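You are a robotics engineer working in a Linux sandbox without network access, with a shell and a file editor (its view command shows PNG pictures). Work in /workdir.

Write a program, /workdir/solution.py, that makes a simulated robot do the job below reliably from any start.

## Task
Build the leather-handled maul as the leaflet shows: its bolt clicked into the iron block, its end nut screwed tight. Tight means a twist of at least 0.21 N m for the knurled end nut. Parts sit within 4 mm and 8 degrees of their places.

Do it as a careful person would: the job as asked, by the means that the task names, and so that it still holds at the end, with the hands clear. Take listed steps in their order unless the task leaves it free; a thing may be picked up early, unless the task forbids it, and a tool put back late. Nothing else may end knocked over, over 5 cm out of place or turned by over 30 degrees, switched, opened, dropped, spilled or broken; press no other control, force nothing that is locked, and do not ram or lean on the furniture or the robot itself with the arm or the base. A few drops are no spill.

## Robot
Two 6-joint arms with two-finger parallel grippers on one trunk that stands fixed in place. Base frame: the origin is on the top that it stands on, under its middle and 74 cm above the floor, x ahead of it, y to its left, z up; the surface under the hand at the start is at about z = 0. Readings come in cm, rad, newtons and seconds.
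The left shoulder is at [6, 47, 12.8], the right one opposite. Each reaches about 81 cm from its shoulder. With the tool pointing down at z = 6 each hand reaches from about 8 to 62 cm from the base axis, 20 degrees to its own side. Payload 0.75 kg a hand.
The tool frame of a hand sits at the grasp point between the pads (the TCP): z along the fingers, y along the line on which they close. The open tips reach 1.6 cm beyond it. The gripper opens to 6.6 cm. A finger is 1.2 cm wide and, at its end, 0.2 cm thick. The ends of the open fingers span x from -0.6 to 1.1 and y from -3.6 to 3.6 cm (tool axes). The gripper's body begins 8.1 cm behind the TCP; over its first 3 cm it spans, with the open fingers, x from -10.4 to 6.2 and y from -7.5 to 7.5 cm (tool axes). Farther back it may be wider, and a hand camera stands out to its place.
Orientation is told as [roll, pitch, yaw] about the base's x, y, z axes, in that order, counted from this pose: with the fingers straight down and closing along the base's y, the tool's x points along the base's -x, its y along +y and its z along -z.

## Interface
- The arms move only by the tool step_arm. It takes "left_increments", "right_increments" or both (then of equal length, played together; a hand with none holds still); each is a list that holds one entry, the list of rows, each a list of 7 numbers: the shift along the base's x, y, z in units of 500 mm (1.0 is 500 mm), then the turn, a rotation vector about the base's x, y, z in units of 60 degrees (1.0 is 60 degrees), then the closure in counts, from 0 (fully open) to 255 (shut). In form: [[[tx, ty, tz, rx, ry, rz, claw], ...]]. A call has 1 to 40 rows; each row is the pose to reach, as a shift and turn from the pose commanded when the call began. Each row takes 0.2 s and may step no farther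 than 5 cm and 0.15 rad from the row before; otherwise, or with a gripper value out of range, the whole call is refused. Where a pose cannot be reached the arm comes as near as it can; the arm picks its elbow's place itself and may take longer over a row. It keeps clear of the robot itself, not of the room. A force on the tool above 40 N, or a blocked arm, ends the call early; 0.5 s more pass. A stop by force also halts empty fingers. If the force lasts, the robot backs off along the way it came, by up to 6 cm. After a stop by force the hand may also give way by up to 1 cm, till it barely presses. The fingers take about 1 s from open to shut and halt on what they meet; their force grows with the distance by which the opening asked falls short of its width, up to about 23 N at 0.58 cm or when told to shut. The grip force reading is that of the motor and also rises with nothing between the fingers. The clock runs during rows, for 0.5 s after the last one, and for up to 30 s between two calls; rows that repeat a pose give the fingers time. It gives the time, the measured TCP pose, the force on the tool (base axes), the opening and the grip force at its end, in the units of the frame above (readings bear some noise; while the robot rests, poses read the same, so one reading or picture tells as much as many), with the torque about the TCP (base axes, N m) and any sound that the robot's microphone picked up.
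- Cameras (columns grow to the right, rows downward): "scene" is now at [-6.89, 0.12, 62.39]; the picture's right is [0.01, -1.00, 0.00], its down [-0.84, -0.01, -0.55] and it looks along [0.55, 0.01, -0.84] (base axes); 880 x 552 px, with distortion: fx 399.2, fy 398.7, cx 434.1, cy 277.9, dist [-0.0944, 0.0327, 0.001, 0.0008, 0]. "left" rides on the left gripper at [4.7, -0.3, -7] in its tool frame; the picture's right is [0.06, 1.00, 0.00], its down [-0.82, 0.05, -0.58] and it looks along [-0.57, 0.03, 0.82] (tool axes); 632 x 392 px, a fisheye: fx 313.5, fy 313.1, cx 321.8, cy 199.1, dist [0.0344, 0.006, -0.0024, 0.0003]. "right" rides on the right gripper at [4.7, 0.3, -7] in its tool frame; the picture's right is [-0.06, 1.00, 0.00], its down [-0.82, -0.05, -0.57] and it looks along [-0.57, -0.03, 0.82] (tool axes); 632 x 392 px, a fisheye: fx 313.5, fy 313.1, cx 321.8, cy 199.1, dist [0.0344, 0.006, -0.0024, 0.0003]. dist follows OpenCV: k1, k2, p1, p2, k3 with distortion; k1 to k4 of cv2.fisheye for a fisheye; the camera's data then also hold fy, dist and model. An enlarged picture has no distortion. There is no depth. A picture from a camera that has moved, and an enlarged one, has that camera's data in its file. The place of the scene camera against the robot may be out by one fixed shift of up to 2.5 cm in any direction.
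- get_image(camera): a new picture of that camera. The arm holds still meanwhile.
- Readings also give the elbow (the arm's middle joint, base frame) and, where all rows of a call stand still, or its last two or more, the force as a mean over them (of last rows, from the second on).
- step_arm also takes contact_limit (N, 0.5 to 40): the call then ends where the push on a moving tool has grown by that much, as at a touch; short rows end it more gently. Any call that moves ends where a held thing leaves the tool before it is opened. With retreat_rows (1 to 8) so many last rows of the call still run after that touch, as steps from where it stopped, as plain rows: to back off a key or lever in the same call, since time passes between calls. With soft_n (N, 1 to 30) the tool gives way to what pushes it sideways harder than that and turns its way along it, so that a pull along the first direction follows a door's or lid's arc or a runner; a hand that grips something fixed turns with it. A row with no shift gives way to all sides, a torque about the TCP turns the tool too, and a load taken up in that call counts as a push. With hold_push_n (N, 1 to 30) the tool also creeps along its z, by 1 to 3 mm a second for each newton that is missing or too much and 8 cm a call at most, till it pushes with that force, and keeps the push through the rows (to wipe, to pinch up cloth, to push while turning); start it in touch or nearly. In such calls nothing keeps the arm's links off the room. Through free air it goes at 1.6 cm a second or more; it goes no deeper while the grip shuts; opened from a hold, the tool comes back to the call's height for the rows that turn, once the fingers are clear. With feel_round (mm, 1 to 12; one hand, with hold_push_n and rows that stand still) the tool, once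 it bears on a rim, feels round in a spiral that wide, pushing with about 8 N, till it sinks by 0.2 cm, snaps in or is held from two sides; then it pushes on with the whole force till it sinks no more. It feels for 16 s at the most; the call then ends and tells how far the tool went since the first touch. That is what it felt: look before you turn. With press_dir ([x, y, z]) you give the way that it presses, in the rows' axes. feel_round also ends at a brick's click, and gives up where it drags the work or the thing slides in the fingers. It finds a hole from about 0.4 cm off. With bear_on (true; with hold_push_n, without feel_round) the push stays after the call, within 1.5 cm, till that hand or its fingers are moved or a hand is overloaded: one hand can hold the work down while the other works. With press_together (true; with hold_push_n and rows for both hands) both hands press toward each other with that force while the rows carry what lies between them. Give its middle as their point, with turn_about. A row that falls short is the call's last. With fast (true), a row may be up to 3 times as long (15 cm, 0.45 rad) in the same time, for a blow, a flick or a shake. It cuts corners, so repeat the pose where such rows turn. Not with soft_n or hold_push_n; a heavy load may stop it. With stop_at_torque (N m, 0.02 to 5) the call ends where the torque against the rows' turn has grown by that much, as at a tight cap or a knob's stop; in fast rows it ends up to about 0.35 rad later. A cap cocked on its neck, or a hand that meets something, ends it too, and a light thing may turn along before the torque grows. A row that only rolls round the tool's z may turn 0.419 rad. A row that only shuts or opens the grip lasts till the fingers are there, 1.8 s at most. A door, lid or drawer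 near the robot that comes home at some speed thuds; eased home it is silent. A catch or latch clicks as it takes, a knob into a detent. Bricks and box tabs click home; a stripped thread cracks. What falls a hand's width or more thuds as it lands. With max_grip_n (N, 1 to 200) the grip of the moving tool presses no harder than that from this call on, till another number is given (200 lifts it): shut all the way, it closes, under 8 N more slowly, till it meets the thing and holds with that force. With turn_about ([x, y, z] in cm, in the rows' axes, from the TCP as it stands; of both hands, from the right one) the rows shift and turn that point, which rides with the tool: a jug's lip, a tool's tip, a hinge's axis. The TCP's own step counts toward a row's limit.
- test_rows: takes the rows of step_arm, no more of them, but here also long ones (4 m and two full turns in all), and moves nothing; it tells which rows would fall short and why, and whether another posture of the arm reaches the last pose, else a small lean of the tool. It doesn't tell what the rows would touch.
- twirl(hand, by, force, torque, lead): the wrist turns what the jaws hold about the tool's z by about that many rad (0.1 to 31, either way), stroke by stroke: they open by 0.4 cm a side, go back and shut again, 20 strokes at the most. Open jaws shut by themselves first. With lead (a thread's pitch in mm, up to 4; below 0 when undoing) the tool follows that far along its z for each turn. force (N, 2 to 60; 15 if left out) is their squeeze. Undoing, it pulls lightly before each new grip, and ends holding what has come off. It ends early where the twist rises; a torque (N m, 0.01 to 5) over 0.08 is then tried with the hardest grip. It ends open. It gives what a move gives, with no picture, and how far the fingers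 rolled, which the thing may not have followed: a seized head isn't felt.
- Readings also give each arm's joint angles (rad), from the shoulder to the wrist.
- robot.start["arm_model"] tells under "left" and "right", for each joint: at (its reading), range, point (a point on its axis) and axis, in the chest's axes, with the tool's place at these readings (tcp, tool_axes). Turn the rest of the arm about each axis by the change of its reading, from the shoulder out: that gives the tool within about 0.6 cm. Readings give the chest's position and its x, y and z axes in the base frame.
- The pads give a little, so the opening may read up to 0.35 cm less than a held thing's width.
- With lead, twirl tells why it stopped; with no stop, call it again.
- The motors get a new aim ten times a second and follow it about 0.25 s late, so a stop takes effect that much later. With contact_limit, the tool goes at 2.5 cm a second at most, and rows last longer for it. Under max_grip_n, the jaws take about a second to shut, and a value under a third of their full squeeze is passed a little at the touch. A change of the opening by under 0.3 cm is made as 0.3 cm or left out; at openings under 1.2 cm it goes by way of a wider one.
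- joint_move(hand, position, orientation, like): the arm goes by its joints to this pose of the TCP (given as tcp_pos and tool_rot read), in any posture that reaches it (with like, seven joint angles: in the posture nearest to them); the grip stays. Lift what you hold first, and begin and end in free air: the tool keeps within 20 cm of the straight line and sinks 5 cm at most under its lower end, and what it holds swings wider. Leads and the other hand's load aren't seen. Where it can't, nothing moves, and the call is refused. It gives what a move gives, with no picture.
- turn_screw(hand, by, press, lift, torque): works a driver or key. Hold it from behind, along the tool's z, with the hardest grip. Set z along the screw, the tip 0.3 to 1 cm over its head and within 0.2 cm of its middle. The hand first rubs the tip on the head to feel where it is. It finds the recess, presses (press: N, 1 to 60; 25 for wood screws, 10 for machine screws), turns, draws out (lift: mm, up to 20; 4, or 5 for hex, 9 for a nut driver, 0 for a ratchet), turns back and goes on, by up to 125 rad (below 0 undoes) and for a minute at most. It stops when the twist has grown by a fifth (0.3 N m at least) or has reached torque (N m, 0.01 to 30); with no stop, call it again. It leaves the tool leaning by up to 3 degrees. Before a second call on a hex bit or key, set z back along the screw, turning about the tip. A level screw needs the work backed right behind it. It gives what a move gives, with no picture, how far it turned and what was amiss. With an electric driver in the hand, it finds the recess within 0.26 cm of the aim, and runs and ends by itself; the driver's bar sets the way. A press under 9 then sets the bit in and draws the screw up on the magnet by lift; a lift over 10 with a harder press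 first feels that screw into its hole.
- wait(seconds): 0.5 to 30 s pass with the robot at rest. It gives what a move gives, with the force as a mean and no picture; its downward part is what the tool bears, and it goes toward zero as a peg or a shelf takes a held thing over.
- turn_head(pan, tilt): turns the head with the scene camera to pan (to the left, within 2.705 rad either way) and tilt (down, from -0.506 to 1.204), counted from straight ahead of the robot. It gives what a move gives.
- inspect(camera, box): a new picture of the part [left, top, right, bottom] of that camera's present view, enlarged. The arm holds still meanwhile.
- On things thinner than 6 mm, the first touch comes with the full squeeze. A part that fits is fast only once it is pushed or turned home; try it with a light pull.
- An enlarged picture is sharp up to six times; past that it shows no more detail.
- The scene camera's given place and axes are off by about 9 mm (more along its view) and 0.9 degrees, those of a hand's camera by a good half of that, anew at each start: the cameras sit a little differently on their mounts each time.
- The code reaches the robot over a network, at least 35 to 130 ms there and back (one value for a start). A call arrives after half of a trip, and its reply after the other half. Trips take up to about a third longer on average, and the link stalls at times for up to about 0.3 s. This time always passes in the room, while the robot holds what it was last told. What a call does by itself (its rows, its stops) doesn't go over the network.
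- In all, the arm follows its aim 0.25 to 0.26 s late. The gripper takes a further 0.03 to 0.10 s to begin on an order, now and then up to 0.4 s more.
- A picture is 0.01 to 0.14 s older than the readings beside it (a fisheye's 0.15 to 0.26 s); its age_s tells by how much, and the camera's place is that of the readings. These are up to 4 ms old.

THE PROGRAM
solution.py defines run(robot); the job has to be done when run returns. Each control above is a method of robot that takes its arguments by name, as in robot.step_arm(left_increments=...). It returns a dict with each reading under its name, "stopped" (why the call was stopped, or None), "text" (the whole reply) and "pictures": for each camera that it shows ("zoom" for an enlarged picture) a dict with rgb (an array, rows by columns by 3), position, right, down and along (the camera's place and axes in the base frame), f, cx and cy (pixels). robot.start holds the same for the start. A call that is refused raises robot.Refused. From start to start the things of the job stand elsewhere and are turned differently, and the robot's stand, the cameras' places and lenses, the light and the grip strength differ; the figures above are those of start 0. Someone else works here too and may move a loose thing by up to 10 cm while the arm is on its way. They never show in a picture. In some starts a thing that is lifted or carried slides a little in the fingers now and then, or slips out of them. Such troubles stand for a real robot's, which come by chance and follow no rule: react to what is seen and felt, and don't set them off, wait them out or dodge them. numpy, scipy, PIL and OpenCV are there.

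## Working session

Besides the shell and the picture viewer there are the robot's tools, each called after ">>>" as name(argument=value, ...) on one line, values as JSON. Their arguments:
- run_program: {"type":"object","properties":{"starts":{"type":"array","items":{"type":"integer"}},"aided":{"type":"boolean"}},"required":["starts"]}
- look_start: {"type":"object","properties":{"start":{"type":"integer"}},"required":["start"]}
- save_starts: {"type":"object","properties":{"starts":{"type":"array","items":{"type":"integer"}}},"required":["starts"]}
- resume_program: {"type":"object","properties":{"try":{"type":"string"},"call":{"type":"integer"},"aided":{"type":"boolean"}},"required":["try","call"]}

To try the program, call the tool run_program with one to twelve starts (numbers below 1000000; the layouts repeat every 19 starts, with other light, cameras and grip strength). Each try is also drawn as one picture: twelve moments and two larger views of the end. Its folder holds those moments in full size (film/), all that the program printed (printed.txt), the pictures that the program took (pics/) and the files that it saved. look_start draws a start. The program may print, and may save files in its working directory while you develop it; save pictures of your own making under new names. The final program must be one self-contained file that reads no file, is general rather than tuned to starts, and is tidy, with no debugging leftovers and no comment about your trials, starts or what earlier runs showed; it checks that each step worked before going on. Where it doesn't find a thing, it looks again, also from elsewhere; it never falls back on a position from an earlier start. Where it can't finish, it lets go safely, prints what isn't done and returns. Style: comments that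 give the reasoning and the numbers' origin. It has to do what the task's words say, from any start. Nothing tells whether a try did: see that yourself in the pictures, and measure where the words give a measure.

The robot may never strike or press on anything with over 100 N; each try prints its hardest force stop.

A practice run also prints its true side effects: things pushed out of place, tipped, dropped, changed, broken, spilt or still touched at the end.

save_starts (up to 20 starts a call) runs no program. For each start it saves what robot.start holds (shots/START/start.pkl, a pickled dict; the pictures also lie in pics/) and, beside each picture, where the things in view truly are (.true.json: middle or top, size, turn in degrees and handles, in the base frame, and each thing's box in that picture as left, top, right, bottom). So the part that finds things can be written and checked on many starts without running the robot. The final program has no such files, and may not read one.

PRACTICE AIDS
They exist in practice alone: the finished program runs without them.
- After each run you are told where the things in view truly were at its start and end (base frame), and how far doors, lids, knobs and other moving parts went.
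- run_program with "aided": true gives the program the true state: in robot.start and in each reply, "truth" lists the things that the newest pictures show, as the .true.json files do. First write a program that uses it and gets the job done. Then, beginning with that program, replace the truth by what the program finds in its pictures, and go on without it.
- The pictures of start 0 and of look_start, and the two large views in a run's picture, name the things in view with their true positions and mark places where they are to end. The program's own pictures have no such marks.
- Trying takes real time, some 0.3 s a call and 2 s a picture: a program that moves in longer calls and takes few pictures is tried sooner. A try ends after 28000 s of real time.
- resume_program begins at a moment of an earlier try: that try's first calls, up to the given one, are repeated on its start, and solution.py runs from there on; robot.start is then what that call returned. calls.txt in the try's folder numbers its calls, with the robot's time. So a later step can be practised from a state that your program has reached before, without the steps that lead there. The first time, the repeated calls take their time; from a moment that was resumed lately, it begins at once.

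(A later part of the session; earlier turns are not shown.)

```bash
cd /workdir && cat src/00_head.py src/10_geometry.py src/20_shapes.py src/30_vision.py
```

```text
"""Builds the leather-handled maul of the leaflet.

The head finds the block and the parts. Each hand then looks at the block from
several sides, which tells by how much its joint readings are out. The bolt is
pressed into the block till it clicks. One hand takes each part in turn to the
bolt's tip, where its own camera and the other hand's line it up, and slides it
down; the other hand checks that it is in its place. Last, the fingertips run
the nut down and tighten it in strokes, while the wrist feels the twist.

Things are found by fitting their outlines to the edges in enlarged pictures.
After any trouble the hands get clear, all is looked for anew, parts that have
fallen too, and the step is done again.
"""

from copy import copy
from itertools import permutations, product

import cv2
import numpy as np
from scipy.spatial import ConvexHull
from scipy.spatial.transform import Rotation

# ------------------------------------------------------------------ geometry
# Lengths are in cm, angles in rad; a pose is a 4 x 4 matrix.

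UP = np.array([0.0, 0.0, 1.0])
FINGERS_DOWN = np.diag([-1.0, 1.0, -1.0])  # tool axes at roll = pitch = yaw = 0


def unit(v):
    return np.asarray(v, float) / np.linalg.norm(v, axis=-1, keepdims=True)


def rotation(vector):
    return cv2.Rodrigues(np.array(vector, float))[0]


def rotation_vector(matrix):
    return Rotation.from_matrix(matrix).as_rotvec()


def wrap(angle, period=2 * np.pi):
    return (angle + period / 2) % period - period / 2


def frame(place=(0, 0, 0), axes=np.eye(3)):
    u, _, vt = np.linalg.svd(axes)  # readings are rounded: make the axes square
    pose = np.eye(4)
    pose[:3, :3], pose[:3, 3] = u @ vt, place
    return pose


def apply(pose, points):
    return np.asarray(points, float) @ pose[:3, :3].T + pose[:3, 3]


def moved(pose, shift=(0, 0, 0), turn=(0, 0, 0), about=None):
    """The pose turned about a point (its own origin if none), then shifted."""
    about = pose[:3, 3] if about is None else about
    spin = rotation(turn)
    return frame(about + spin @ (pose[:3, 3] - about) + shift, spin @ pose[:3, :3])


def difference(start, end):
    """The shift and the turn, six numbers, that take one pose to another."""
    return np.r_[end[:3, 3] - start[:3, 3], rotation_vector(end[:3, :3] @ start[:3, :3].T)]


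def hand_axes(heading, tilt):
    """Jaws level; the fingers lean by `tilt` from straight down toward `heading`."""
    return rotation(heading * UP) @ rotation([0, -tilt, 0]) @ FINGERS_DOWN


def yaw_of(pose):
    return np.arctan2(pose[1, 0] - pose[0, 1], pose[0, 0] + pose[1, 1])


def heading_of(pose):
    """Of a hand with its jaws level."""
    return np.arctan2(-pose[0, 1], pose[1, 1])


def lean_of(pose):
    return np.arccos(np.clip(pose[2, 2], -1, 1))


def hidden_by(solids, eye, points):
    """Which points lie in or behind any of the convex solids (corner points, margin)."""
    hidden = np.zeros(len(points), bool)
    for corners, margin in solids:
        planes = ConvexHull(corners).equations
        at_eye = planes[:, :3] @ eye + planes[:, 3] - margin
        slope = (points - eye) @ planes[:, :3].T
        crossing = -at_eye / np.where(np.abs(slope) < 1e-9, 1e-9, slope)
        enter = np.where(slope < 0, crossing, 0).max(1)
        leave = np.where(slope >= 0, crossing, 1).min(1)
        hidden |= np.maximum(enter, 0) < np.minimum(leave, 1)
    return hidden


def apply_each(poses, point):
    return poses[..., :3, :3] @ point + poses[..., :3, 3]


# -------------------------------------------------------------------- shapes
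# A shape gives its visible edges, as points and tangents in its own frame,
# for an eye in that frame and a spacing of the points.


class Turned:
    """A turned shape about z; the profile (r, z) runs anticlockwise round its section."""

    def __init__(self, profile, grooves=()):
        self.profile = np.array(profile, float)
        self.grooves = grooves
        self.radius = self.profile[:, 0].max()
        self.bottom, self.height = self.profile[:, 1].min(), self.profile[:, 1].max()

    def raised(self, by):
        return Turned(self.profile + (0, by), np.add(self.grooves, by))

    def corners(self):
        around = np.linspace(0, 2 * np.pi, 20, endpoint=False)
        return np.array([(r * np.cos(a), r * np.sin(a), z) for r, z in self.profile for a in around])

    def edges(self, eye, step):
        sides = np.diff(self.profile, axis=0)
        normals = unit(np.c_[sides[:, 1], -sides[:, 0]])
        distance, bearing = np.hypot(eye[0], eye[1]), np.arctan2(eye[1], eye[0])
        circles = [(self.radius, z, [(1, 0)]) for z in self.grooves]
        for k in range(1, len(self.profile) - 1):
            r, z = self.profile[k]
            upper = z > (self.bottom + self.height) / 2
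            in_bore = normals[k - 1:k + 1, 0].min() < -0.1
            if not in_bore or (eye[2] > self.height if upper else eye[2] < self.bottom):
                circles.append((r, z, normals[k - 1:k + 1]))
        points, tangents = [np.empty((0, 3))], [np.empty((0, 3))]
        for r, z, faces in circles:  # a circle shows where one of its two faces does
            count = max(16, int(2 * np.pi * r / step))
            a = (np.arange(count) + 0.5) * 2 * np.pi / count
            a = a[np.any([out * (distance * np.cos(a) - r) + up * (eye[2] - z) > 0
                          for out, up in faces], axis=0)] + bearing
            points.append(np.c_[r * np.cos(a), r * np.sin(a), np.full(len(a), z)])
            tangents.append(np.c_[-np.sin(a), np.cos(a), 0 * a])
        for (r, z), side, (out, up) in zip(self.profile, sides, normals):  # flanks, where the sight grazes
            count = int(np.hypot(*side) / step)
            grazing = (r - up * (eye[2] - z) / max(out, 1e-6)) / max(distance, 1e-6)
            if out > 0.3 and count >= 2 and abs(grazing) < 1:
                along = (r, z) + np.outer((np.arange(count) + 0.5) / count, side)
                for a in bearing + np.arccos(grazing) * np.array([1, -1]):
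                    section = np.array([[np.cos(a), np.sin(a), 0], UP])
                    points.append(along @ section)
                    tangents.append(np.tile(unit(side) @ section, (count, 1)))
        return np.vstack(points), np.vstack(tangents)


class Lines:
    """Straight edges that show from wherever the eye is."""

    def __init__(self, segments):
        self.segments = np.array(segments, float)

    def edges(self, _eye, step):
        points, tangents = [], []
        for a, b in self.segments:
            count = max(2, int(np.linalg.norm(b - a) / step))
            points.append(a + np.outer((np.arange(count) + 1) / (count + 1), b - a))
            tangents.append(np.tile(unit(b - a), (count, 1)))
        return np.vstack(points), np.vstack(tangents)


class Prism:
    """A hexagonal prism that stands on z = 0, with a corner on x."""

    def __init__(self, flats, height):
        self.foot, self.height = hexagon(flats, 0).segments, height

    def corners(self):
        return np.vstack([self.foot[:, 0], self.foot[:, 0] + self.height * UP])

    def edges(self, eye, step):
        middles, rise = self.foot.mean(1), self.height * UP
        facing = ((eye - middles) * middles).sum(1) > 0
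        upright = [(a, a + rise) for a in self.foot[facing | np.roll(facing, 1), 0]]
        rims = [*self.foot[facing | (eye[2] < 0)], *self.foot[facing | (eye[2] > self.height)] + rise]
        return Lines(upright + rims).edges(eye, step)


class Group:
    """Shapes in one frame; a solid one hides the edges of those listed before it."""

    def __init__(self, *shapes):
        self.shapes = shapes

    def edges(self, eye, step):
        points, tangents = np.empty((0, 3)), np.empty((0, 3))
        for shape in self.shapes:
            if not isinstance(shape, Lines):
                shown = ~hidden_by([(shape.corners(), -0.01)], eye, points)
                points, tangents = points[shown], tangents[shown]
            new = shape.edges(eye, step)
            points, tangents = np.vstack([points, new[0]]), np.vstack([tangents, new[1]])
        return points, tangents


def bored(outside, bore=0.53, grooves=()):
    """A turned part with a through hole, whose mouths are chamfered by 0.6 mm."""
    top = outside[-1][1]
    return Turned([(bore, 0.07), (bore, 0.06), (bore + 0.06, 0), *outside,
                   (bore + 0.06, top), (bore, top - 0.06), (bore, top - 0.07)], grooves)


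def tube(radius, height, chamfer, **options):
    return bored([(radius - chamfer, 0), (radius, chamfer),
                  (radius, height - chamfer), (radius - chamfer, height)], **options)


def hexagon(flats, z):
    """A hexagon with a corner on x."""
    corners = [(flats / 3 ** 0.5 * np.cos(a), flats / 3 ** 0.5 * np.sin(a), z)
               for a in np.arange(7) * np.pi / 3]
    return Lines(list(zip(corners, corners[1:])))


# -------------------------------------------------------------------- vision


def camera_pose(picture):
    return frame(picture['position'], np.array([picture['right'], picture['down'], picture['along']]).T)


class View:
    """A picture with its lens, taken from `pose` (the pose it came with, if none)."""

    def __init__(self, picture, pose=None):
        self.rgb = np.asarray(picture['rgb'])
        self.focal = np.array([picture['f'], picture.get('fy', picture['f'])])
        self.centre = np.array([picture['cx'], picture['cy']])
        self.lens = picture.get('model')
        self.distortion = np.array(picture.get('dist', []), float)
        self.pose = camera_pose(picture) if pose is None else pose
        self.smoothed = {}

    @property
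    def eye(self):
        return self.pose[:3, 3]

    def project(self, points):
        local = (np.asarray(points, float) - self.eye) @ self.pose[:3, :3]
        if self.lens == 'fisheye':
            off_axis = np.maximum(np.hypot(local[..., 0], local[..., 1]), 1e-9)
            angle = np.arctan2(off_axis, local[..., 2])
            bent = angle * np.polyval([*self.distortion[::-1], 1], angle ** 2)
            flat = local[..., :2] * (bent / off_axis)[..., None]
        else:
            flat = local[..., :2] / np.maximum(local[..., 2:], 1e-3)
            if len(self.distortion):
                k1, k2, p1, p2, k3 = self.distortion
                x, y = flat[..., 0], flat[..., 1]
                r2 = np.minimum(x * x + y * y, 4.0)  # the polynomial holds only within the picture
                gain = np.polyval([k3, k2, k1, 1], r2)
                flat = np.stack([x * gain + 2 * p1 * x * y + p2 * (r2 + 2 * x * x),
                                 y * gain + 2 * p2 * x * y + p1 * (r2 + 2 * y * y)], -1)
        return flat * self.focal + self.centre

    def inside(self, pixels, margin=3):
        size = np.array(self.rgb.shape[1::-1])
        return ((pixels > margin) & (pixels < size - 1 - margin)).all(-1)

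    def reduced(self, share):
        """A smaller copy of an enlarged view."""
        (fx, fy), (cx, cy) = self.focal * share, (self.centre + 0.5) * share - 0.5
        rgb = cv2.resize(self.rgb, None, fx=share, fy=share, interpolation=cv2.INTER_AREA)
        return View({'rgb': rgb, 'f': fx, 'fy': fy, 'cx': cx, 'cy': cy}, self.pose)

    def smooth(self, blur):
        """The blurred logarithm of the picture: an edge is as strong in shade as in light."""
        if blur not in self.smoothed:
            self.smoothed[blur] = cv2.GaussianBlur(np.log(self.rgb.astype(np.float32) + 25), (0, 0), blur)
        return self.smoothed[blur]


def sample(image, pixels):
    """The image at an array of pixel places (rows, columns, 2)."""
    return cv2.remap(image, np.asarray(pixels, np.float32), None, cv2.INTER_LINEAR,
                     borderMode=cv2.BORDER_REPLICATE)


EDGE_STEP = 0.12  # a step in log brightness that counts as half an edge; well above the grain


class Outline:
    """The edges of a shape as a view should show them, a point every few pixels."""

    def __init__(self, view, shape, pose, spacing, solids=(), border=3):
        eye = apply(np.linalg.inv(pose), view.eye)
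        pixel = np.linalg.norm(eye) / view.focal[0]
        points, tangents = shape.edges(eye, spacing * pixel)
        points, tangents = apply(pose, points), tangents @ pose[:3, :3].T
        shown = view.inside(view.project(points), border) & ~hidden_by(solids, view.eye, points)
        self.view, self.points = view, points[shown]
        self.pixels = view.project(self.points)
        along = (view.project(self.points + 1e-3 * tangents[shown]) - self.pixels) / 1e-3
        self.lengths = np.linalg.norm(along, axis=1) * spacing * pixel ** 2  # cm across the sight
        self.along = unit(along + 1e-9)
        self.across = self.along[:, ::-1] * (1, -1)

    def sensitivity(self, about):
        """Pixels that each point moves across its edge for a shift and a turn of the shape."""
        shift = np.stack([((self.view.project(self.points + 1e-3 * axis) - self.pixels) * self.across).sum(1)
                          for axis in np.eye(3)], 1) / 1e-3
        return np.c_[shift, np.cross(self.points - about, shift)]

    def edges_near(self, reach):
        """Offsets (pixels) and strengths (0 to 1) of the picture's edges across each point."""
        blur = 1.0 if reach < 6 else 1.5
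        half = int(np.ceil(2 * reach / blur)) + 2
        offsets = np.arange(-half, half + 1) * blur / 2
        line = self.pixels[:, None] + offsets[:, None] * self.across[:, None]
        values = sum(sample(self.view.smooth(blur), line + k * blur * self.along[:, None])
                     for k in (-1.5, 0, 1.5)) / 3
        slope = 2.5 * np.linalg.norm(values[:, 2:] - values[:, :-2], axis=2)  # 2.5: a step's peak = its height
        before, here, after = slope[:, :-2], slope[:, 1:-1], slope[:, 2:]
        vertex = np.clip(0.5 * (before - after) / np.minimum(before - 2 * here + after, -1e-9), -0.5, 0.5)
        peak = (here > before) & (here >= after)
        return offsets[2:-2] + vertex * blur / 2, peak * here ** 2 / (here ** 2 + EDGE_STEP ** 2)


def edge_tensor(view, blur):
    """Squares and product of the picture's slopes along its rows and columns."""
    gx, gy = (cv2.Sobel(view.smooth(blur), cv2.CV_32F, *order, scale=2.5 * blur / 8) for order in ((1, 0), (0, 1)))
    return np.dstack([(gx * gx).sum(2), (gx * gy).sum(2), (gy * gy).sum(2)])


def agreement(tensor, across):
    """0 to 1: how clearly there is an edge, and one that runs the expected way."""
    right = (tensor[..., 0] * across[..., 0] ** 2 + 2 * tensor[..., 1] * across[..., 0] * across[..., 1]
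             + tensor[..., 2] * across[..., 1] ** 2)
    wrong = tensor[..., 0] + tensor[..., 2] - right
    return right / (right + 6 * wrong + EDGE_STEP ** 2)


def search(view, shape, pose, reach, depth=0.0, solids=(), count=3):
    """The few best matches for the pose, shifted by up to `reach` across the sight and `depth` along it."""
    outline = Outline(view, shape, pose, 9, solids)
    if len(outline.points) < 8:
        return [pose]
    sight = outline.points.mean(0) - view.eye
    distance = np.linalg.norm(sight)
    right = unit(np.cross(view.pose[:3, 1], sight))
    plane = np.array([right, np.cross(sight, right) / distance])
    pixel = distance / view.focal[0]
    blur = max(2.0, round(reach / pixel / 30, 1))  # a wide search goes in coarser steps
    steps = np.arange(-reach, reach + 1e-6, 0.9 * blur * pixel)
    grid = np.stack(np.meshgrid(steps, steps), -1).reshape(-1, 2)
    grid = grid[np.hypot(*grid.T) <= reach] @ plane
    spread = np.sqrt(outline.pixels.var(0).sum())
    layers = min(10, int(depth / distance * spread / blur))  # from one to the next the outline grows by the blur
    tensor, thin = edge_tensor(view, blur), slice(None, None, len(outline.points) // 100 + 1)
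    shifts, scores = [], []
    for farther in np.arange(-layers, layers + 1) * depth / max(layers, 1):
        shifts.append(grid + (grid + sight) * farther / distance)
        pixels = view.project(outline.points[thin] + shifts[-1][:, None])
        scores.append((agreement(sample(tensor, pixels), outline.across[thin]) * view.inside(pixels)).mean(1))
    shifts, scores, across = np.vstack(shifts), np.concatenate(scores), np.tile(grid, (len(scores), 1))
    poses, best = [], scores.max()
    while len(poses) < count and scores.max() > 0.6 * best:
        poses.append(moved(pose, shifts[scores.argmax()]))
        scores[np.linalg.norm(across - across[scores.argmax()], axis=1) < 3 * blur * pixel] = -1
    return poses or [pose]


class Fit:
    """The pose at which a shape's edges lie on the picture's.

    `slack` is how far the given pose may be out (a shift and a turn: six
    numbers, or a covariance). `support` is the share of the edges that the
    picture bears out: 0.5 to 0.8 for the right thing, about 0.3 by chance.
    `evidence` is their length beyond that chance, `covariance` what remains
    uncertain. `reaches` are the pixels within which each round looks for edges.
    """

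    def __init__(self, view, shape, pose, slack, solids=(), reaches=(8, 4, 2.5)):
        prior = np.linalg.inv(np.diag(np.square(slack)) if np.ndim(slack) == 1 else slack)
        self.pose, self.support, self.evidence, self.covariance = pose, 0.0, 0.0, np.linalg.inv(prior)
        for reach in reaches:
            outline = Outline(view, shape, self.pose, 4, solids)
            if len(outline.points) < 8:
                self.support = self.evidence = 0.0
                return
            offsets, strengths = outline.edges_near(reach)
            sensitivity = outline.sensitivity(self.pose[:3, 3])
            pull, step = prior @ difference(self.pose, pose), np.zeros(6)
            for width in np.repeat([reach / 2.5, reach / 3.5], 4):
                # Each point leans on the edges near it; one with none near counts for nothing.
                weights = strengths * np.exp(-0.5 * ((offsets - (sensitivity @ step)[:, None]) / width) ** 2)
                total = weights.sum(1)
                target = (weights * offsets).sum(1) / (total + 1e-9)
                weighted = sensitivity.T * total / (total + 0.25) / (6 * width ** 2)  # 6: neighbours err together
                information = weighted @ sensitivity + prior
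                step = np.linalg.solve(information, weighted @ target + pull)
            left = offsets - (sensitivity @ step)[:, None]
            borne_out = (strengths * np.exp(-0.5 * (left / max(width, 1.0)) ** 2)).max(1)
            self.support, self.evidence = borne_out.mean(), (borne_out - 0.3) @ outline.lengths
            self.pose, self.covariance = moved(self.pose, step[:3], step[3:]), np.linalg.inv(information)


def find(view, shape, pose, slack, reach, depth=0.0, solids=(), reaches=(8, 4, 2.5)):
    """The best fit from a search round the pose. After a wide search it may lie on the wrong one of
    two close edges, so a weak fit is followed by a fine search."""
    fits = [Fit(view, shape, start, slack, solids, reaches)
            for start in search(view, shape, pose, reach, depth, solids)]
    best = max(fits, key=lambda fit: fit.support)
    if 0.25 < best.support < 0.6 and reach > 0.5:
        fits += [Fit(view, shape, start, slack, solids, reaches[1:])
                 for start in search(view, shape, best.pose, 0.35, min(depth, 1.0), solids)]
    return max(fits, key=lambda fit: fit.support)
```

```bash
cd /workdir && cat src/55_survey.py src/60_room.py src/80_run.py src/90_dev.py build.py xa.py xe.py xf.py
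```

```text
# -------------------------------------------------------------------- survey


def on_level(view, pixel, height):
    """Where the sight through a pixel of an enlarged picture meets a height."""
    sight = ((pixel - view.centre) / view.focal) @ view.pose[:3, :2].T + view.pose[:3, 2]
    return view.eye + sight * (height - view.eye[2]) / sight[..., 2:]


def colour_round(view, pose, radius, height):
    """The median colour on a circle about the pose's axis."""
    around = np.linspace(0, 2 * np.pi, 40, endpoint=False)
    circle = apply(pose, np.c_[radius * np.cos(around), radius * np.sin(around), 0 * around + height])
    return np.median(sample(view.rgb, view.project(circle)[None])[0], axis=0) + 1.0


def ground_of(view, kind, pose):
    """The height of what a part stands on and the brightness that a tray would have there."""
    red, green, blue = colour_round(view, pose, max(kind.radius, 1.4) + 0.8, 0)
    wood = kind is BLOCK or red / blue > 1.4  # the wood is twice as red as blue, and 1.6 times as bright as a tray
    return (0.0, green / 1.6) if wood else (TRAY_FLOOR, green)


def colour_error(view, kind, pose):
    """How far the part's top is from its kind's colour; 1 is what light and cameras can do."""
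    red, green, blue = colour_round(view, pose, *kind.face)
    seen = red / green, green / blue, green / ground_of(view, kind, pose)[1]
    return np.linalg.norm(np.log(np.divide(seen, kind.colour)) / (0.16, 0.25, 0.5))


def edge_maps(view, blur):
    """For each of twelve directions, how clearly an edge runs across it; with a wide blank border."""
    tensor = edge_tensor(view, blur)
    return np.array([np.pad(agreement(tensor, np.array([np.cos(a), np.sin(a)])), 160)
                     for a in np.arange(12) * np.pi / 12], np.float32)


def likely_places(view, maps, shape, count, pose=np.eye(4), level=TRAY_FLOOR, spacing=6):
    """Shifts of a pose to `level` at which the picture's edges suit the shape: (score, shift), the best first."""
    rows, columns = view.rgb.shape[:2]
    scores, tile, pad = np.zeros((rows, columns), np.float32), 110, (maps.shape[1] - rows) // 2
    for top, left in np.mgrid[:rows:tile, :columns:tile].reshape(2, -1).T:  # within a tile the outline hardly changes
        area = scores[top:top + tile, left:left + tile]
        middle = np.array([left, top]) + np.array(area.shape[::-1]) // 2
        outline = Outline(view, shape, moved(pose, on_level(view, middle, level)), spacing, border=-pad)
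        ways = np.round(np.arctan2(*outline.across.T[::-1]) / np.pi * len(maps)).astype(int) % len(maps)
        corners = np.clip(np.round(outline.pixels - middle), -pad, pad).astype(int) + (left + pad, top + pad)
        for way, (x, y) in zip(ways, corners):
            area += maps[way, y:y + area.shape[0], x:x + area.shape[1]] / len(ways)
    places = []
    while len(places) < count and scores.max() > 0.25:
        pixel = [int(v) for v in np.unravel_index(scores.argmax(), scores.shape)[::-1]]
        places.append((scores.max(), on_level(view, pixel, level)))
        cv2.circle(scores, pixel, 3 * spacing + 2, 0, -1)
    return places


def things_in(view, maul):
    """What looks like a standing part in an enlarged view from above: (score, thing), the best first."""
    maps, found = edge_maps(view, 1.7), []
    kinds = list(dict.fromkeys(KINDS))
    for shape in dict.fromkeys(kind.shape for kind in kinds):
        alike = [kind for kind in kinds if kind.shape is shape]
        shape = maul.shape if maul and BLOCK in alike else shape
        for _, place in likely_places(view, maps, shape, 3 + 3 * len(alike)):
            fit = Fit(view, shape, frame(place), [1.5] * 3 + [0.01, 0.01, 1e-3],
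                      reaches=(12, 8, 4, 2.5) if alike[0] is BLOCK else (4, 3, 2.5))
            error, kind = min(((colour_error(view, kind, fit.pose), kind) for kind in alike), key=lambda e: e[0])
            floor = ground_of(view, kind, fit.pose)[0]
            # How far off it is by its size, over how far by the table: the head's height is out by up to 5 %.
            scale = (view.eye[2] - fit.pose[2, 3]) / (view.eye[2] - floor)
            score = fit.support - 0.05 * error ** 2 - 0.05 * ((scale - 0.99) / 0.04) ** 2
            if score > 0.5 and view.inside(view.project(Thing(kind, fit.pose).points()), -25).all():
                found.append((score, scale, kind, on_level(view, view.project(fit.pose[:3, 3]), floor)))
    found.sort(key=lambda entry: -entry[0])
    # What the five clearest things agree on is the head's own error in height; it is taken out of every place.
    nearer = (1 - np.median([entry[1] for entry in found[:5]] + [1.0])) * np.array([1, 1, 0])
    return [(score, Thing(kind, frame(place + nearer * (view.eye - place)))) for score, _, kind, place in found]


def changes_in(view, earlier):
    """A picture, 0 to 1, of where a view from the head differs from an earlier one of the same spot."""
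    pixels = np.moveaxis(np.mgrid[:view.rgb.shape[0], :view.rgb.shape[1]][::-1], 0, 2)
    before = sample(earlier.smooth(2.5), earlier.project(on_level(view, pixels, 0) + earlier.eye - view.eye))
    changed = np.abs(view.smooth(2.5) - before).max(2) > EDGE_STEP
    return cv2.GaussianBlur(changed.astype(np.float32), (0, 0), 6)


def ways_to_lie(kind):
    """Poses of a part with its middle at the origin and its axis in all directions, its ends 0.6 cm apart."""
    step = 0.6 / np.hypot(kind.bare.radius, kind.bare.height / 2)
    most = np.pi / 2 if kind.reversible else np.pi
    leans = np.radians([0, 80, 92, 104]) if kind is BOLT else np.linspace(0, most, int(most / step) + 2)
    return [frame(axes=rotation([lean * np.cos(yaw), lean * np.sin(yaw), 0])) @ frame(-kind.bare.height / 2 * UP)
            for lean in leans
            for yaw in np.linspace(0, 2 * np.pi, int(2 * np.pi * np.sin(lean) / step) + 1, endpoint=False)]


def fallen_in(view, kind, allowed, solids=()):
    """Where an enlarged view shows a part, lying any way, at a place `allowed`: (merit, fit), the best first."""
    centre = kind.bare.height / 2 * UP
    alike = [other for other in KINDS if other.shape is kind.shape]

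    def merit(fit):
        """The evidence, less for hanging in the air (a bigger thing looks so) or lying in the table."""
        by_colour = min(alike, key=lambda other: colour_error(view, other, fit.pose))
        if by_colour is not kind or not allowed(apply(fit.pose, centre)):
            return -np.inf
        evidence, lowest = fit.evidence, kind.ground(fit.pose)
        if kind is BOLT:  # its head counts more, or any two long edges would do
            heads = [fit.pose @ frame(axes=rotation(yaw * UP)) for yaw in (0, 0.35, 0.7)]
            evidence += 4 * max(Fit(view, HEAD, head, [0.1] * 6, solids, (4, 2.5)).evidence for head in heads)
        return evidence - 2 * max(0, lowest - 0.9) - 4 * max(0, -0.4 - lowest)

    def spread_out(ranked, count, per_place):
        """The first few poses; those within 1.5 cm of each other differ by 16 degrees at least."""
        chosen = []
        for pose in ranked:
            near = [other for other in chosen if np.linalg.norm(apply(other, centre) - apply(pose, centre)) < 1.5]
            is_new = all(other[:3, 2] @ pose[:3, 2] < 0.96 for other in near)
            if is_new and len(chosen) < count and len(near) < per_place:
                chosen.append(pose)
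        return chosen

    ground = on_level(view, np.array(view.rgb.shape[1::-1]) / 2, 2.0)
    small = view.reduced(7 * np.linalg.norm(ground - view.eye) / view.focal[0])  # 7 pixels a cm
    maps, starts, found = edge_maps(small, 1.2), [], []
    for pose in ways_to_lie(kind):
        places = likely_places(small, maps, kind.bare, 12, pose, TRAY_FLOOR - kind.ground(pose), 4)
        starts += [(score, moved(pose, place)) for score, place in places if allowed(place)]
    poses = spread_out([pose for _, pose in sorted(starts, key=lambda start: -start[0])], 60, 12)
    for _ in range(3):  # shadows and highlights mislead the small copy, so the best are tried again a little turned
        fits = [Fit(view, kind.bare, start, [0.7] * 3 + [0.15] * 3, solids, (8, 5, 3, 2.5))
                for pose in poses for start in search(view, kind.bare, pose, 0.7, 0, solids, 2)]
        if kind is BOLT:  # its whole length tells it from a tray's rim, and head from tip
            fits = [Fit(view, WHOLE_BOLT, fit.pose, [0.3] * 3 + [0.05] * 3, solids) for fit in fits]
        found = sorted(found + [(merit(fit), fit) for fit in fits], key=lambda entry: -entry[0])
        best = spread_out([fit.pose for _, fit in found], 4, 2)
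        poses = [moved(pose, turn=turn * pose[:3, axis], about=apply(pose, centre))
                 for pose in best for axis in (0, 1) for turn in (0.15, -0.15)]
        if kind is BOLT and best:  # and its head may be anywhere along the line that was found
            poses += [best[0] @ frame(along * UP, way) for along in range(-10, 25) for way in (np.eye(3), FINGERS_DOWN)]
    return [(merit, fit) for merit, fit in found if merit > 0]


def seen_twice(kind, looks):
    """The best fit that shows in one place from two sides, as no drawing or reflection does; None if there is none.

    Each look is a list of (merit, fit, eye). The fit is moved to where the two sights cross.
    """
    best, most = None, 0.0
    for first, second in permutations(looks, 2):
        for (merit, fit, eye), (other_merit, other, other_eye) in product(first, second):
            middles = np.array([Thing(kind, each.pose, False).middle for each in (fit, other)])
            along = np.array([np.outer(sight, sight) for sight in unit(middles - (eye, other_eye))])
            # A look is good to 2 mm across its sight; along it, the thinner the part the worse.
            weights = (np.eye(3) - along) / 0.2 ** 2 + along * (kind.radius / 0.7) ** 2
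            misses = np.linalg.solve(weights.sum(0), np.einsum('nab,nb->a', weights, middles)) - middles
            misfit = np.einsum('na,nab,nb', misses, weights, misses)
            if merit >= other_merit and misfit < 12 and merit + other_merit - 0.1 * misfit > most:
                best, most = copy(fit), merit + other_merit - 0.1 * misfit
                best.pose = moved(fit.pose, misses[0])
    return best


# ------------------------------------------------------- calibration and paths


class Calibration:
    """Finds the joints' offsets and the cameras' turn from looks at standing parts.

    Every part stands upright at a known height, and the block stays in one
    place; the offsets are those with which all looks agree on that.
    """

    def __init__(self, arms):
        self.arms = list(arms.values())
        self.looks = []
        self.turns = np.zeros((2, 3))  # of each camera about the fingertips, which fixed its place

    def add(self, arm, fit, height, block=False):
        """Takes in a look at a part that stands at `height`, and corrects the fit by what it has taught."""
        seen = np.linalg.inv(arm.pose @ arm.mount) @ fit.pose
        # 1 mm and 0.3 degrees: what constant offsets leave unexplained.
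        noise = fit.covariance[:5, :5] + np.diag([0.1, 0.1, 0.1, 0.005, 0.005]) ** 2
        self.looks.append((self.arms.index(arm), arm.joints, seen, noise, height, block))
        for _ in range(3):
            self.improve()
        fit.pose = arm.pose @ arm.mount @ seen

    def forget_landmark(self):
        self.looks = [(*look[:-1], False) for look in self.looks]

    def improve(self):
        """One Gauss-Newton step for 2 x 6 offsets, 2 x 3 camera turns and the block's x and y."""
        # Six offsets of 0.04 rad make the 2 to 6 degrees by which a hand is out; a camera is by half a degree.
        spread = np.r_[np.full(12, 0.04), np.full(6, 0.008), 100, 100]
        information = np.diag(spread ** -2.0)
        gradient = -information @ np.r_[self.arms[0].offsets, self.arms[1].offsets, self.turns.ravel(), 0, 0]
        poses = [self.arms[i].pose_at(joints) @ self.arms[i].mount @ seen for i, joints, seen, *_ in self.looks]
        blocks = [pose[:2, 3] for pose, look in zip(poses, self.looks) if look[-1]]
        middle = np.median(blocks, 0) if blocks else np.zeros(2)
        for pose, (i, joints, _, noise, height, block) in zip(poses, self.looks):
            arm, tool = self.arms[i], self.arms[i].pose_at(joints)
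            error = np.r_[pose[:3, 3] - (*middle, height), np.cross(UP, pose[:3, 2])[:2]]
            jacobian = np.zeros((5, 20))
            jacobian[:, 6 * i:6 * i + 6] = arm.jacobian(joints, pose[:3, 3])[:5]
            lever = np.cross(tool[:3, :3].T, pose[:3, 3] - apply(tool, FINGER_END)).T
            jacobian[:, 12 + 3 * i:15 + 3 * i] = np.vstack([lever, tool[:2, :3]])
            jacobian[:2, 18:] = -np.eye(2)
            rows = slice(0 if block else 2, 5)
            weight = np.linalg.inv(noise[rows, rows])
            weight /= 1 + error[rows] @ weight @ error[rows] / 25  # a look that is far out counts less
            information += jacobian[rows].T @ weight @ jacobian[rows]
            gradient -= jacobian[rows].T @ weight @ error[rows]
        step = np.linalg.solve(information, gradient)
        for i, arm in enumerate(self.arms):
            turn = step[12 + 3 * i:15 + 3 * i]
            arm.offsets = arm.offsets + step[6 * i:6 * i + 6]
            arm.mount = moved(arm.mount, turn=turn, about=FINGER_END)
            self.turns[i] += turn


def to_pillar(points, middle, radius, top):
    """The distance of points from an upright cylinder; below zero inside it."""
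    beside, above = np.linalg.norm(points[..., :2] - middle, axis=-1) - radius, points[..., 2] - top
    return np.hypot(np.maximum(beside, 0), np.maximum(above, 0)) + np.minimum(np.maximum(beside, above), 0)


def to_line(points, start, end):
    share = np.clip(((points - start) * (end - start)).sum(-1) / ((end - start) ** 2).sum(-1), 0, 1)
    return np.linalg.norm(points - start - share[..., None] * (end - start), axis=-1)


class Room:
    """What stands about, and the ways past it."""

    def __init__(self, arms):
        self.arms = arms
        self.things = []
        self.clear_to = 0.0  # the leaflet stands behind the farthest thing, and leans back from there
        self.random = np.random.default_rng(0)

    def widen(self, thing):
        """Takes the table to be free up to a tray's margin behind a thing."""
        self.clear_to = max(self.clear_to, *(middle[0] + radius + 2.5 for middle, radius, _ in thing.pillars()))

    def gaps(self, arm, path, opening=None, without=(), floor=TRAY_RIM):
        """The room (cm) between the arm and each obstacle, at each point of a path.

        The fingers and their load may go down to `floor`.
        The last column is the robot's own body, from which it keeps away by
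        itself: it would stop short. Its sizes are those that test_rows shows.
        """
        path = np.atleast_2d(path)
        centres, radii = arm.balls(path, opening)
        low = (radii == 0) | (np.arange(len(radii)) >= len(radii) - len(arm.load))
        gaps = [centres[..., 2] - np.where(low, floor, TRAY_RIM),  # the table
                to_pillar(centres, (0, 0), 5.5, 3)]  # the foot of the head's mast
        for thing in self.things:
            if thing not in without:
                gaps += [to_pillar(centres, *pillar) for pillar in thing.pillars()]
        if self.clear_to:
            gaps.append(self.clear_to + 0.3 * centres[..., 2] - centres[..., 0])
        for other in self.arms.values():
            if other is not arm:
                others, sizes = other.balls(other.joints)
                others, sizes = others[0, sizes > 0], sizes[sizes > 0]
                gaps.append((np.linalg.norm(centres[:, :, None] - others, axis=3) - sizes).min(2))
        as_read = arm.balls(path - arm.offsets, opening)[0]
        elbows = apply_each(arm.links(path)[:, 1], arm.points[2])[:, None]
        # The arm's foot, the box behind that, and the upper arm.
        own = np.min([to_pillar(as_read, arm.shoulder[:2], 11.2, 7.9),
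                      to_pillar(as_read, arm.shoulder[:2] - (14.5, 0), 7.1, 7.9),
                      to_line(as_read, arm.shoulder, 0.25 * arm.shoulder + 0.75 * elbows) - 4.8], axis=0)
        own[:, :6] = np.inf  # these are no obstacles to the forearm, whose balls come first
        mast = to_line(as_read, np.array([5.7, 0, 0]), np.array([-14.7, 0, 50])) - 0.6
        gaps.append(np.minimum(own, mast))
        return (np.array(gaps) - radii).min(2).T

    def allows(self, arm, pose, margin):
        joints = arm.solve(pose)
        return joints is not None and self.gaps(arm, joints).min() > margin

    def route(self, arm, goal):
        """A path of joint readings to `goal` that keeps 3 cm from each obstacle, or failing that less.
        Near its ends it may be as close to one as they are."""
        start = arm.joints
        ends = self.gaps(arm, [start, goal])

        def through(*stops):
            return np.vstack([start] + [np.linspace(a, b, int(np.abs(b - a).max() / 0.04) + 2)[1:]
                                        for a, b in zip(stops, stops[1:])])

        def margin_of(path):
            gone = np.cumsum(np.r_[0, np.linalg.norm(np.diff(arm.pose_at(path)[:, :3, 3], axis=0), axis=1)])[:, None]
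            gaps = self.gaps(arm, path)
            excused = gaps > np.minimum(ends[0] + 0.15 * gone, ends[1] + 0.15 * (gone[-1] - gone)) - 0.3
            gaps[:, -1] *= 1.5
            return np.where(excused, np.inf, gaps).min()

        def raised(joints, by):
            higher = arm.solve(moved(arm.pose_at(joints), by * UP), joints)
            return joints if higher is None or np.abs(higher - joints).max() > 2 else higher

        heights = arm.pose_at(np.array([start, goal]))[:, 2, 3]
        plans = [(start, goal)] + [(start, raised(start, max(0, top - heights[0])),
                                    raised(goal, max(0, top - heights[1])), goal) for top in (12, 18, 24, 30, 35)]
        for size in np.linspace(0.15, 0.7, 80):  # failing those, by way of a posture picked at random
            _, up, down, _ = plans[self.random.integers(1, 6)]
            via = np.clip((up + down) / 2 + self.random.normal(0, size, 6), *arm.limits)
            via[4] = max(via[4], 0.3)
            plans.append((start, up, via, down, goal))
        best, widest = None, 0.7
        for plan in plans:
            path = through(*plan)
            margin = margin_of(path)
            if margin > widest + 0.2:
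                best, widest = path, margin
            if widest > 2.8:
                break
        return best




def run(robot):
    job = Job(robot)
    job.build()
    if job.to_do:
        print('Not done. Still to be fitted: %s.' % ', '.join(kind.name for kind in job.to_do))
    else:
        print('The maul is built, and its nut has taken %.2f N m.' % job.twist)
import pickle, os, time, base64, zlib
np.set_printoptions(precision=2, suppress=True, linewidth=200)
LOG = []; CALLS = [0]; T0 = time.time()
def note(*a):
    a = [np.round(x, 2) if isinstance(x, (float, np.ndarray)) else x for x in a]
    with open('notes.txt', 'a') as f: print('[%d]' % CALLS[0], *a, file=f)
class Recorder:
    def __init__(s, robot): s.r = robot; s.start = robot.start; s.Refused = robot.Refused; s.last = robot.start; s.truth = robot.start.get('truth')
    def __getattr__(s, name):
        def call(**kw):
            r = getattr(s.r, name)(**kw); CALLS[0] += 1
            if r.get('truth'): s.truth = r['truth']
            for p in r.get('pictures', {}).values(): p['call'] = CALLS[0]
            if 'left_tcp_pos' in r: s.last = r
            if r.get('stopped'): note('STOPPED', r['stopped'])
            for k in r:
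                if 'sound' in k or 'heard' in k: note('SOUND', k, r[k])
            LOG.append(dict(call=CALLS[0], name=name, kw=kw, r={k: v for k, v in r.items() if k != 'pictures'}))
            return r
        return call
_view_init = View.__init__
def _vi(s, picture, pose=None):
    _view_init(s, picture, pose); s.call = picture.get('call', 0)
View.__init__ = _vi
_find = find
def find(view, shape, pose, *a, **k):
    t = time.process_time(); f = _find(view, shape, pose, *a, **k)
    LOG.append(dict(call=view.call, name='find', cam=view.pose.copy(), args=pickle_shapes((shape, pose, a, k)), pose=f.pose.copy(), support=f.support, cov=f.covariance))
    d = difference(pose, f.pose)
    note('  find', view.call, 'sup', f.support, 'd', d[:3], np.degrees(d[3:]).round(1), 't', time.process_time() - t)
    return f
def pickle_shapes(o):
    if isinstance(o, (list, tuple)): return type(o)(pickle_shapes(x) for x in o)
    if isinstance(o, dict): return {k: pickle_shapes(x) for k, x in o.items()}
    if type(o).__name__ in ('Turned', 'Lines', 'Group', 'Prism'): return {'__cls__': type(o).__name__, **pickle_shapes(o.__dict__)}
    return o
class _P(pickle.Pickler):
    def persistent_id(s, o):
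        if isinstance(o, Recorder): return 'robot'
        if isinstance(o, Kind): return 'kind:' + o.name
        if isinstance(o, type) and o.__name__ in globals() and globals()[o.__name__] is o and o.__module__ == Job.__module__: return 'cls:' + o.__name__
    def reducer_override(s, o):
        if type(o).__module__ == Job.__module__ and not isinstance(o, type) and hasattr(o, '__dict__'):
            d = dict(o.__dict__)
            if isinstance(o, View): d['smoothed'] = {}; d['rgb'] = np.zeros(d['rgb'].shape, np.uint8)
            import copyreg
            return copyreg._reconstructor, (type(o), object, None), d
        return NotImplemented
def checkpoint(job, name):
    import io
    b = io.BytesIO(); _P(b, 4).dump(job)
    with open('ck_%s_%d.txt' % (name, CALLS[0]), 'w') as f: f.write(base64.b64encode(zlib.compress(b.getvalue())).decode())
    note('CHECKPOINT', name, 'robot t', job.robot.last['time'], 'real', time.time() - T0)
def restore(robot, text, calls):
    import io
    class U(pickle.Unpickler):
        def persistent_load(s, i):
            if i == 'robot': return robot
            if i[:4] == 'cls:': return globals()[i[4:]]
            return next(v for v in globals().values() if isinstance(v, Kind) and v.name == i[5:])
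    CALLS[0] = calls
    return U(io.BytesIO(zlib.decompress(base64.b64decode(text)))).load()
def truth_things(robot, noise=0.8):
    T = robot.truth; T = T['things'] if isinstance(T, dict) else T; rng = np.random.default_rng(0); sh = rng.normal(0, noise, 2); out = []
    names = {'iron': BLOCK, 'nylon': NYLON, 'plate': PLATE, 'ferrule': FERRULE, 'core': CORE, 'tan ': TAN, 'black': BLACK, 'red ': RED, 'pommel': POMMEL, 'bolt': BOLT, 'nut': NUT}
    for t in T:
        for n, k in names.items():
            if n in t['name']: out.append(Thing(k, frame([*(np.array(t['centre'][:2]) + sh), t['foot_top_z'][0]])))
    return out
def truth(robot, name, near=None):
    T = robot.truth or []; T = T['things'] if isinstance(T, dict) else T
    if name == 'head': name = 'nylon'
    return [(t['centre'], t['yaw'], t['tilt'], t['foot_top_z'][0]) for t in T if name in t['name'] and (near is None or np.hypot(*(t['centre'] - near)[:2]) < 3)]
def run(robot):
    robot = Recorder(robot)
    try: experiment(robot)
    except Exception:
        import traceback; note(traceback.format_exc()); print(traceback.format_exc()[-80:])
    finally:
        note('END real', time.time() - T0, 'robot', robot.last['time'])
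        pickle.dump(LOG, open('log.pkl', 'wb'))
import sys,glob,os,re
src=''.join(open(f).read() for f in sorted(glob.glob('src/[0-8]*.py')))
if len(sys.argv)>1:
    src+=open('src/90_dev.py').read()+open(sys.argv[1]).read()
    if len(sys.argv)>2:
        f=glob.glob(sys.argv[2])[-1]; n=int(f[:-4].split('_')[-1]); src+='\nCK=(%r,%d)\n'%(open(f).read(),n); print('resume call',n,f)
else:
    src=re.sub(r'(?m)^ *(note|checkpoint)\(.*\n','',src)
    assert not re.search(r'\b(note|checkpoint|truth)\b',src)
open('solution.py','w').write(src.rstrip()+'\n'); compile(src,'solution.py','exec')
def experiment(robot):
    job = restore(robot, *CK) if 'CK' in globals() else Job(robot)
    job.build()
    print('left', len(job.to_do), 'twist %.2f' % job.twist)
def experiment(robot):
    job = restore(robot, *CK) if 'CK' in globals() else Job(robot)
    rng = np.random.default_rng(int(abs(robot.start['left_tcp_pos'][0]) * 1000) + SEED)
    take = Bench.take; done = set()
    def dropping(self, arm, thing, plan):
        take(self, arm, thing, plan)
        kind = thing.kind; key = len(self.to_do)
        note('LIFTED', truth(robot, kind.name.split()[-1]) if kind is BOLT else '')
        if kind is BOLT and key in done: robot.get_image(camera='scene'); note('LIFTED', truth(robot, 'bolt'))
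        if key in done: return
        done.add(key)
        if rng.random() > CHANCE.get(kind.name, CHANCE['*']): return
        if rng.random() < FORCED or kind is BOLT:
            for _ in range(200):
                place = thing.place + rng.normal(0, 2, 3); place[2] = rng.uniform(8, 12)
                pose = frame(place, hand_axes(arm.bearing(place) + rng.uniform(-1, 1), rng.uniform(0.3, 1.2)) @ rotation(rng.uniform(-3, 3) * UP))
                lean = lean_of(pose @ self.in_hand)
                if not (0.2 < lean < 0.5 if kind is BOLT else lean > (1.9 if kind in (FERRULE, POMMEL) else 1.2)): continue
                if self.room.allows(arm, pose, 1.5): self.go(arm, pose); break
        self.let_go(arm); robot.wait(seconds=2)
        self.lost[kind] = apply(arm.pose, FINGER_END)
        raise Trouble('DROPPED %s' % kind.name)
    Bench.take = dropping
    if not job.axis:
        job.persist(job.wake, job.get_clear); job.persist(job.prepare, job.recover)
    while len(job.to_do) > UNTIL and job.persist(job.fit_next, job.recover): pass
    if len(job.to_do) > UNTIL: print('FAILED', len(job.to_do)); job.persist(job.get_clear, job.get_clear)
    job.persist(job.put_away, job.get_clear)
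SEED = 0
CHANCE = {'*': 0.4, 'bolt': 0}
FORCED = 0.4
UNTIL = 0
def experiment(robot):
    job = restore(robot, CK[0], 106); robot.start = dict(robot.start, pictures=robot.get_image(camera='scene')['pictures'])
    job.vacated = [frame((20.8, 25.0, 0.4))]
    for arm in job.arms.values():
        arm.read(robot.start); arm.lose_command(); arm.claw = float(np.clip(255 * (1 - arm.opening / FULL_OPENING), 0, 255))
    core = next(t for t in job.room.things if t.kind is CORE); job.room.things.remove(core); job.vacated.append(core.pose)
    job.lost[CORE] = core.place; job.watcher = None
    first = [1]
    def step():
        if first: first.pop(); raise Trouble('DROPPED')
        job.fit_next()
    job.persist(step, job.recover)
    while len(job.to_do) > 8 and job.persist(job.fit_next, job.recover): pass
    job.persist(job.put_away, job.get_clear)
```

```bash
cd /workdir && cat lib.py tmp/ed.py nn.sh tmp/v.py; ls runs | tail -80 | tr '\n' ' '; ls -t tmp | head -30 | tr '\n' ' '
```

```text
import pickle,time,glob,json,sys
from PIL import Image
import tools
exec(compile(''.join(open(f).read() for f in sorted(glob.glob('/workdir/src/[1-8]*.py'))),'solution_src','exec'))
np.set_printoptions(precision=2,suppress=True,linewidth=200)
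def draw(view,shape,pose,img=None,col=(0,255,0),solids=(),spacing=5):
    img=view.rgb.copy() if img is None else img
    for p in Outline(view,shape,pose,spacing,solids).pixels:
        x,y=int(round(p[0])),int(round(p[1])); img[y,x]=col; img[y,x+1]=col; img[y+1,x]=col
    return img
def show(ims,cols=2,scale=1,out='tmp/a.png'):
    tools.montage([Image.fromarray(i) if isinstance(i,np.ndarray) else i for i in ims],out,cols,scale)
def loadpic(f):
    j=json.load(open(f[:-4]+'.json')); j['rgb']=np.array(Image.open(f).convert('RGB')); return j
class Fake: pass
def unshape(o):
    if isinstance(o,(list,tuple)): return type(o)(unshape(x) for x in o)
    if isinstance(o,dict) and '__cls__' in o:
        x=object.__new__(globals()[o['__cls__']]); x.__dict__.update({k:unshape(v) for k,v in o.items() if k!='__cls__'}); return x
    if isinstance(o,dict): return {k:unshape(v) for k,v in o.items()}
    return o
class Run:
    def __init__(s,name):
        s.dir=sorted(glob.glob(f'/workdir/runs/{name}*'))[0]; s.log=pickle.load(open(s.dir+'/log.pkl','rb'))
        calls=[e['call'] for e in s.log if e['name'] in('get_image','inspect')]
        files=sorted(glob.glob(s.dir+'/pics/*.png'),key=lambda f:int(f.split('/')[-1].split('_')[0]))
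        s.files=dict(zip(calls,files[len(files)-len(calls):]))
    def finds(s,call): return [e for e in s.log if e['name']=='find' and e['call']==call]
    def view(s,call):
        f=s.finds(call); return View(loadpic(s.files[call]),f[0]['cam'] if f else None)
    def overlay(s,call,gamma=.75,prior=False):
        v=s.view(call); img=(255*(v.rgb/255.)**gamma).astype(np.uint8)
        for e,c in zip(s.finds(call),[(0,255,0),(0,255,255),(255,0,255),(255,255,0)]*5):
            shape,pose,a,k=unshape(e['args']); solids=k.get('solids',a[3] if len(a)>3 else ())
            if prior: draw(v,shape,pose,img,(255,0,0),solids,9)
            draw(v,shape,e['pose'],img,c,solids,7)
        return img
import io,base64,zlib
def load_job(f):
    class U(pickle.Unpickler):
        def persistent_load(s, i):
            if i == 'robot': return None
            if i[:4] == 'cls:': return globals()[i[4:]]
            return next(v for v in globals().values() if isinstance(v, Kind) and v.name == i[5:])
    return U(io.BytesIO(zlib.decompress(base64.b64decode(open(f).read())))).load()
def note(*a): pass
def checkpoint(*a): pass
def sub(p,a,b,n=1):
    s=open(p).read(); assert s.count(a)==n,(a,s.count(a)); open(p,'w').write(s.replace(a,b))
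J='/workdir/src/70_job.py'; R='/workdir/src/60_room.py'; P='/workdir/src/50_parts.py'; S='/workdir/src/55_survey.py'; A='/workdir/src/40_arm.py'; V='/workdir/src/30_vision.py'; G='/workdir/src/10_geometry.py'; H='/workdir/src/20_shapes.py'
def between(p,a,b,new):
    s=open(p).read(); i=s.index(a); j=s.index(b,i); open(p,'w').write(s[:i]+new+s[j:])
#!/bin/bash
grep -v -E '  find|moved' runs/$1*/notes.txt | sed 's/np.True_/1/g; s/np.False_/0/g; s/^runs.//; s/.notes.txt//' | cut -c1-${2:-200}
import sys; sys.path.insert(0,'/workdir')
from lib import *
R=Run(sys.argv[1]); show([R.overlay(int(c),prior=True) for c in sys.argv[2].split(',')],int(sys.argv[3]) if len(sys.argv)>3 else 2,float(sys.argv[4]) if len(sys.argv)>4 else 0.6)
020_start27 021_start0 022_start0 022_start19 023_start20 023_start21 023_start22 023_start23 023_start25 023_start27 023_start29 023_start30 023_start36 023_start38 024_start40 024_start41 024_start42 024_start43 024_start44 025_start45 025_start46 025_start47 025_start48 025_start49 026_start50 026_start51 026_start52 026_start53 026_start54 026_start55 026_start56 026_start57 026_start58 026_start59 026_start60 026_start61 027_start43 027_start45 027_start46 027_start47 027_start48 027_start49 028_start43 028_start46 028_start48 028_start49 029_start50 029_start54 029_start60 029_start62 029_start63 029_start64 029_start65 029_start66 030_start64 031_start64 032_start67 032_start68 032_start69 032_start70 032_start71 032_start72 032_start73 032_start74 032_start75 032_start76 032_start77 032_start78 033_start79 033_start80 033_start81 033_start82 033_start83 033_start84 033_start85 033_start86 033_start87 033_start88 033_start89 033_start90 a.png final_v1.py e2.py lint.py e1.py o0 o1 b1.png b0.png 55_before.py ed.py n54.py v2.py v.py p1.txt v3.py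 p2.txt f42.png f40.png v1.py blk.py d3.py mv.py pr4.py pr3.py pr2.py pr.py d23.py oor.py d13.py 
```

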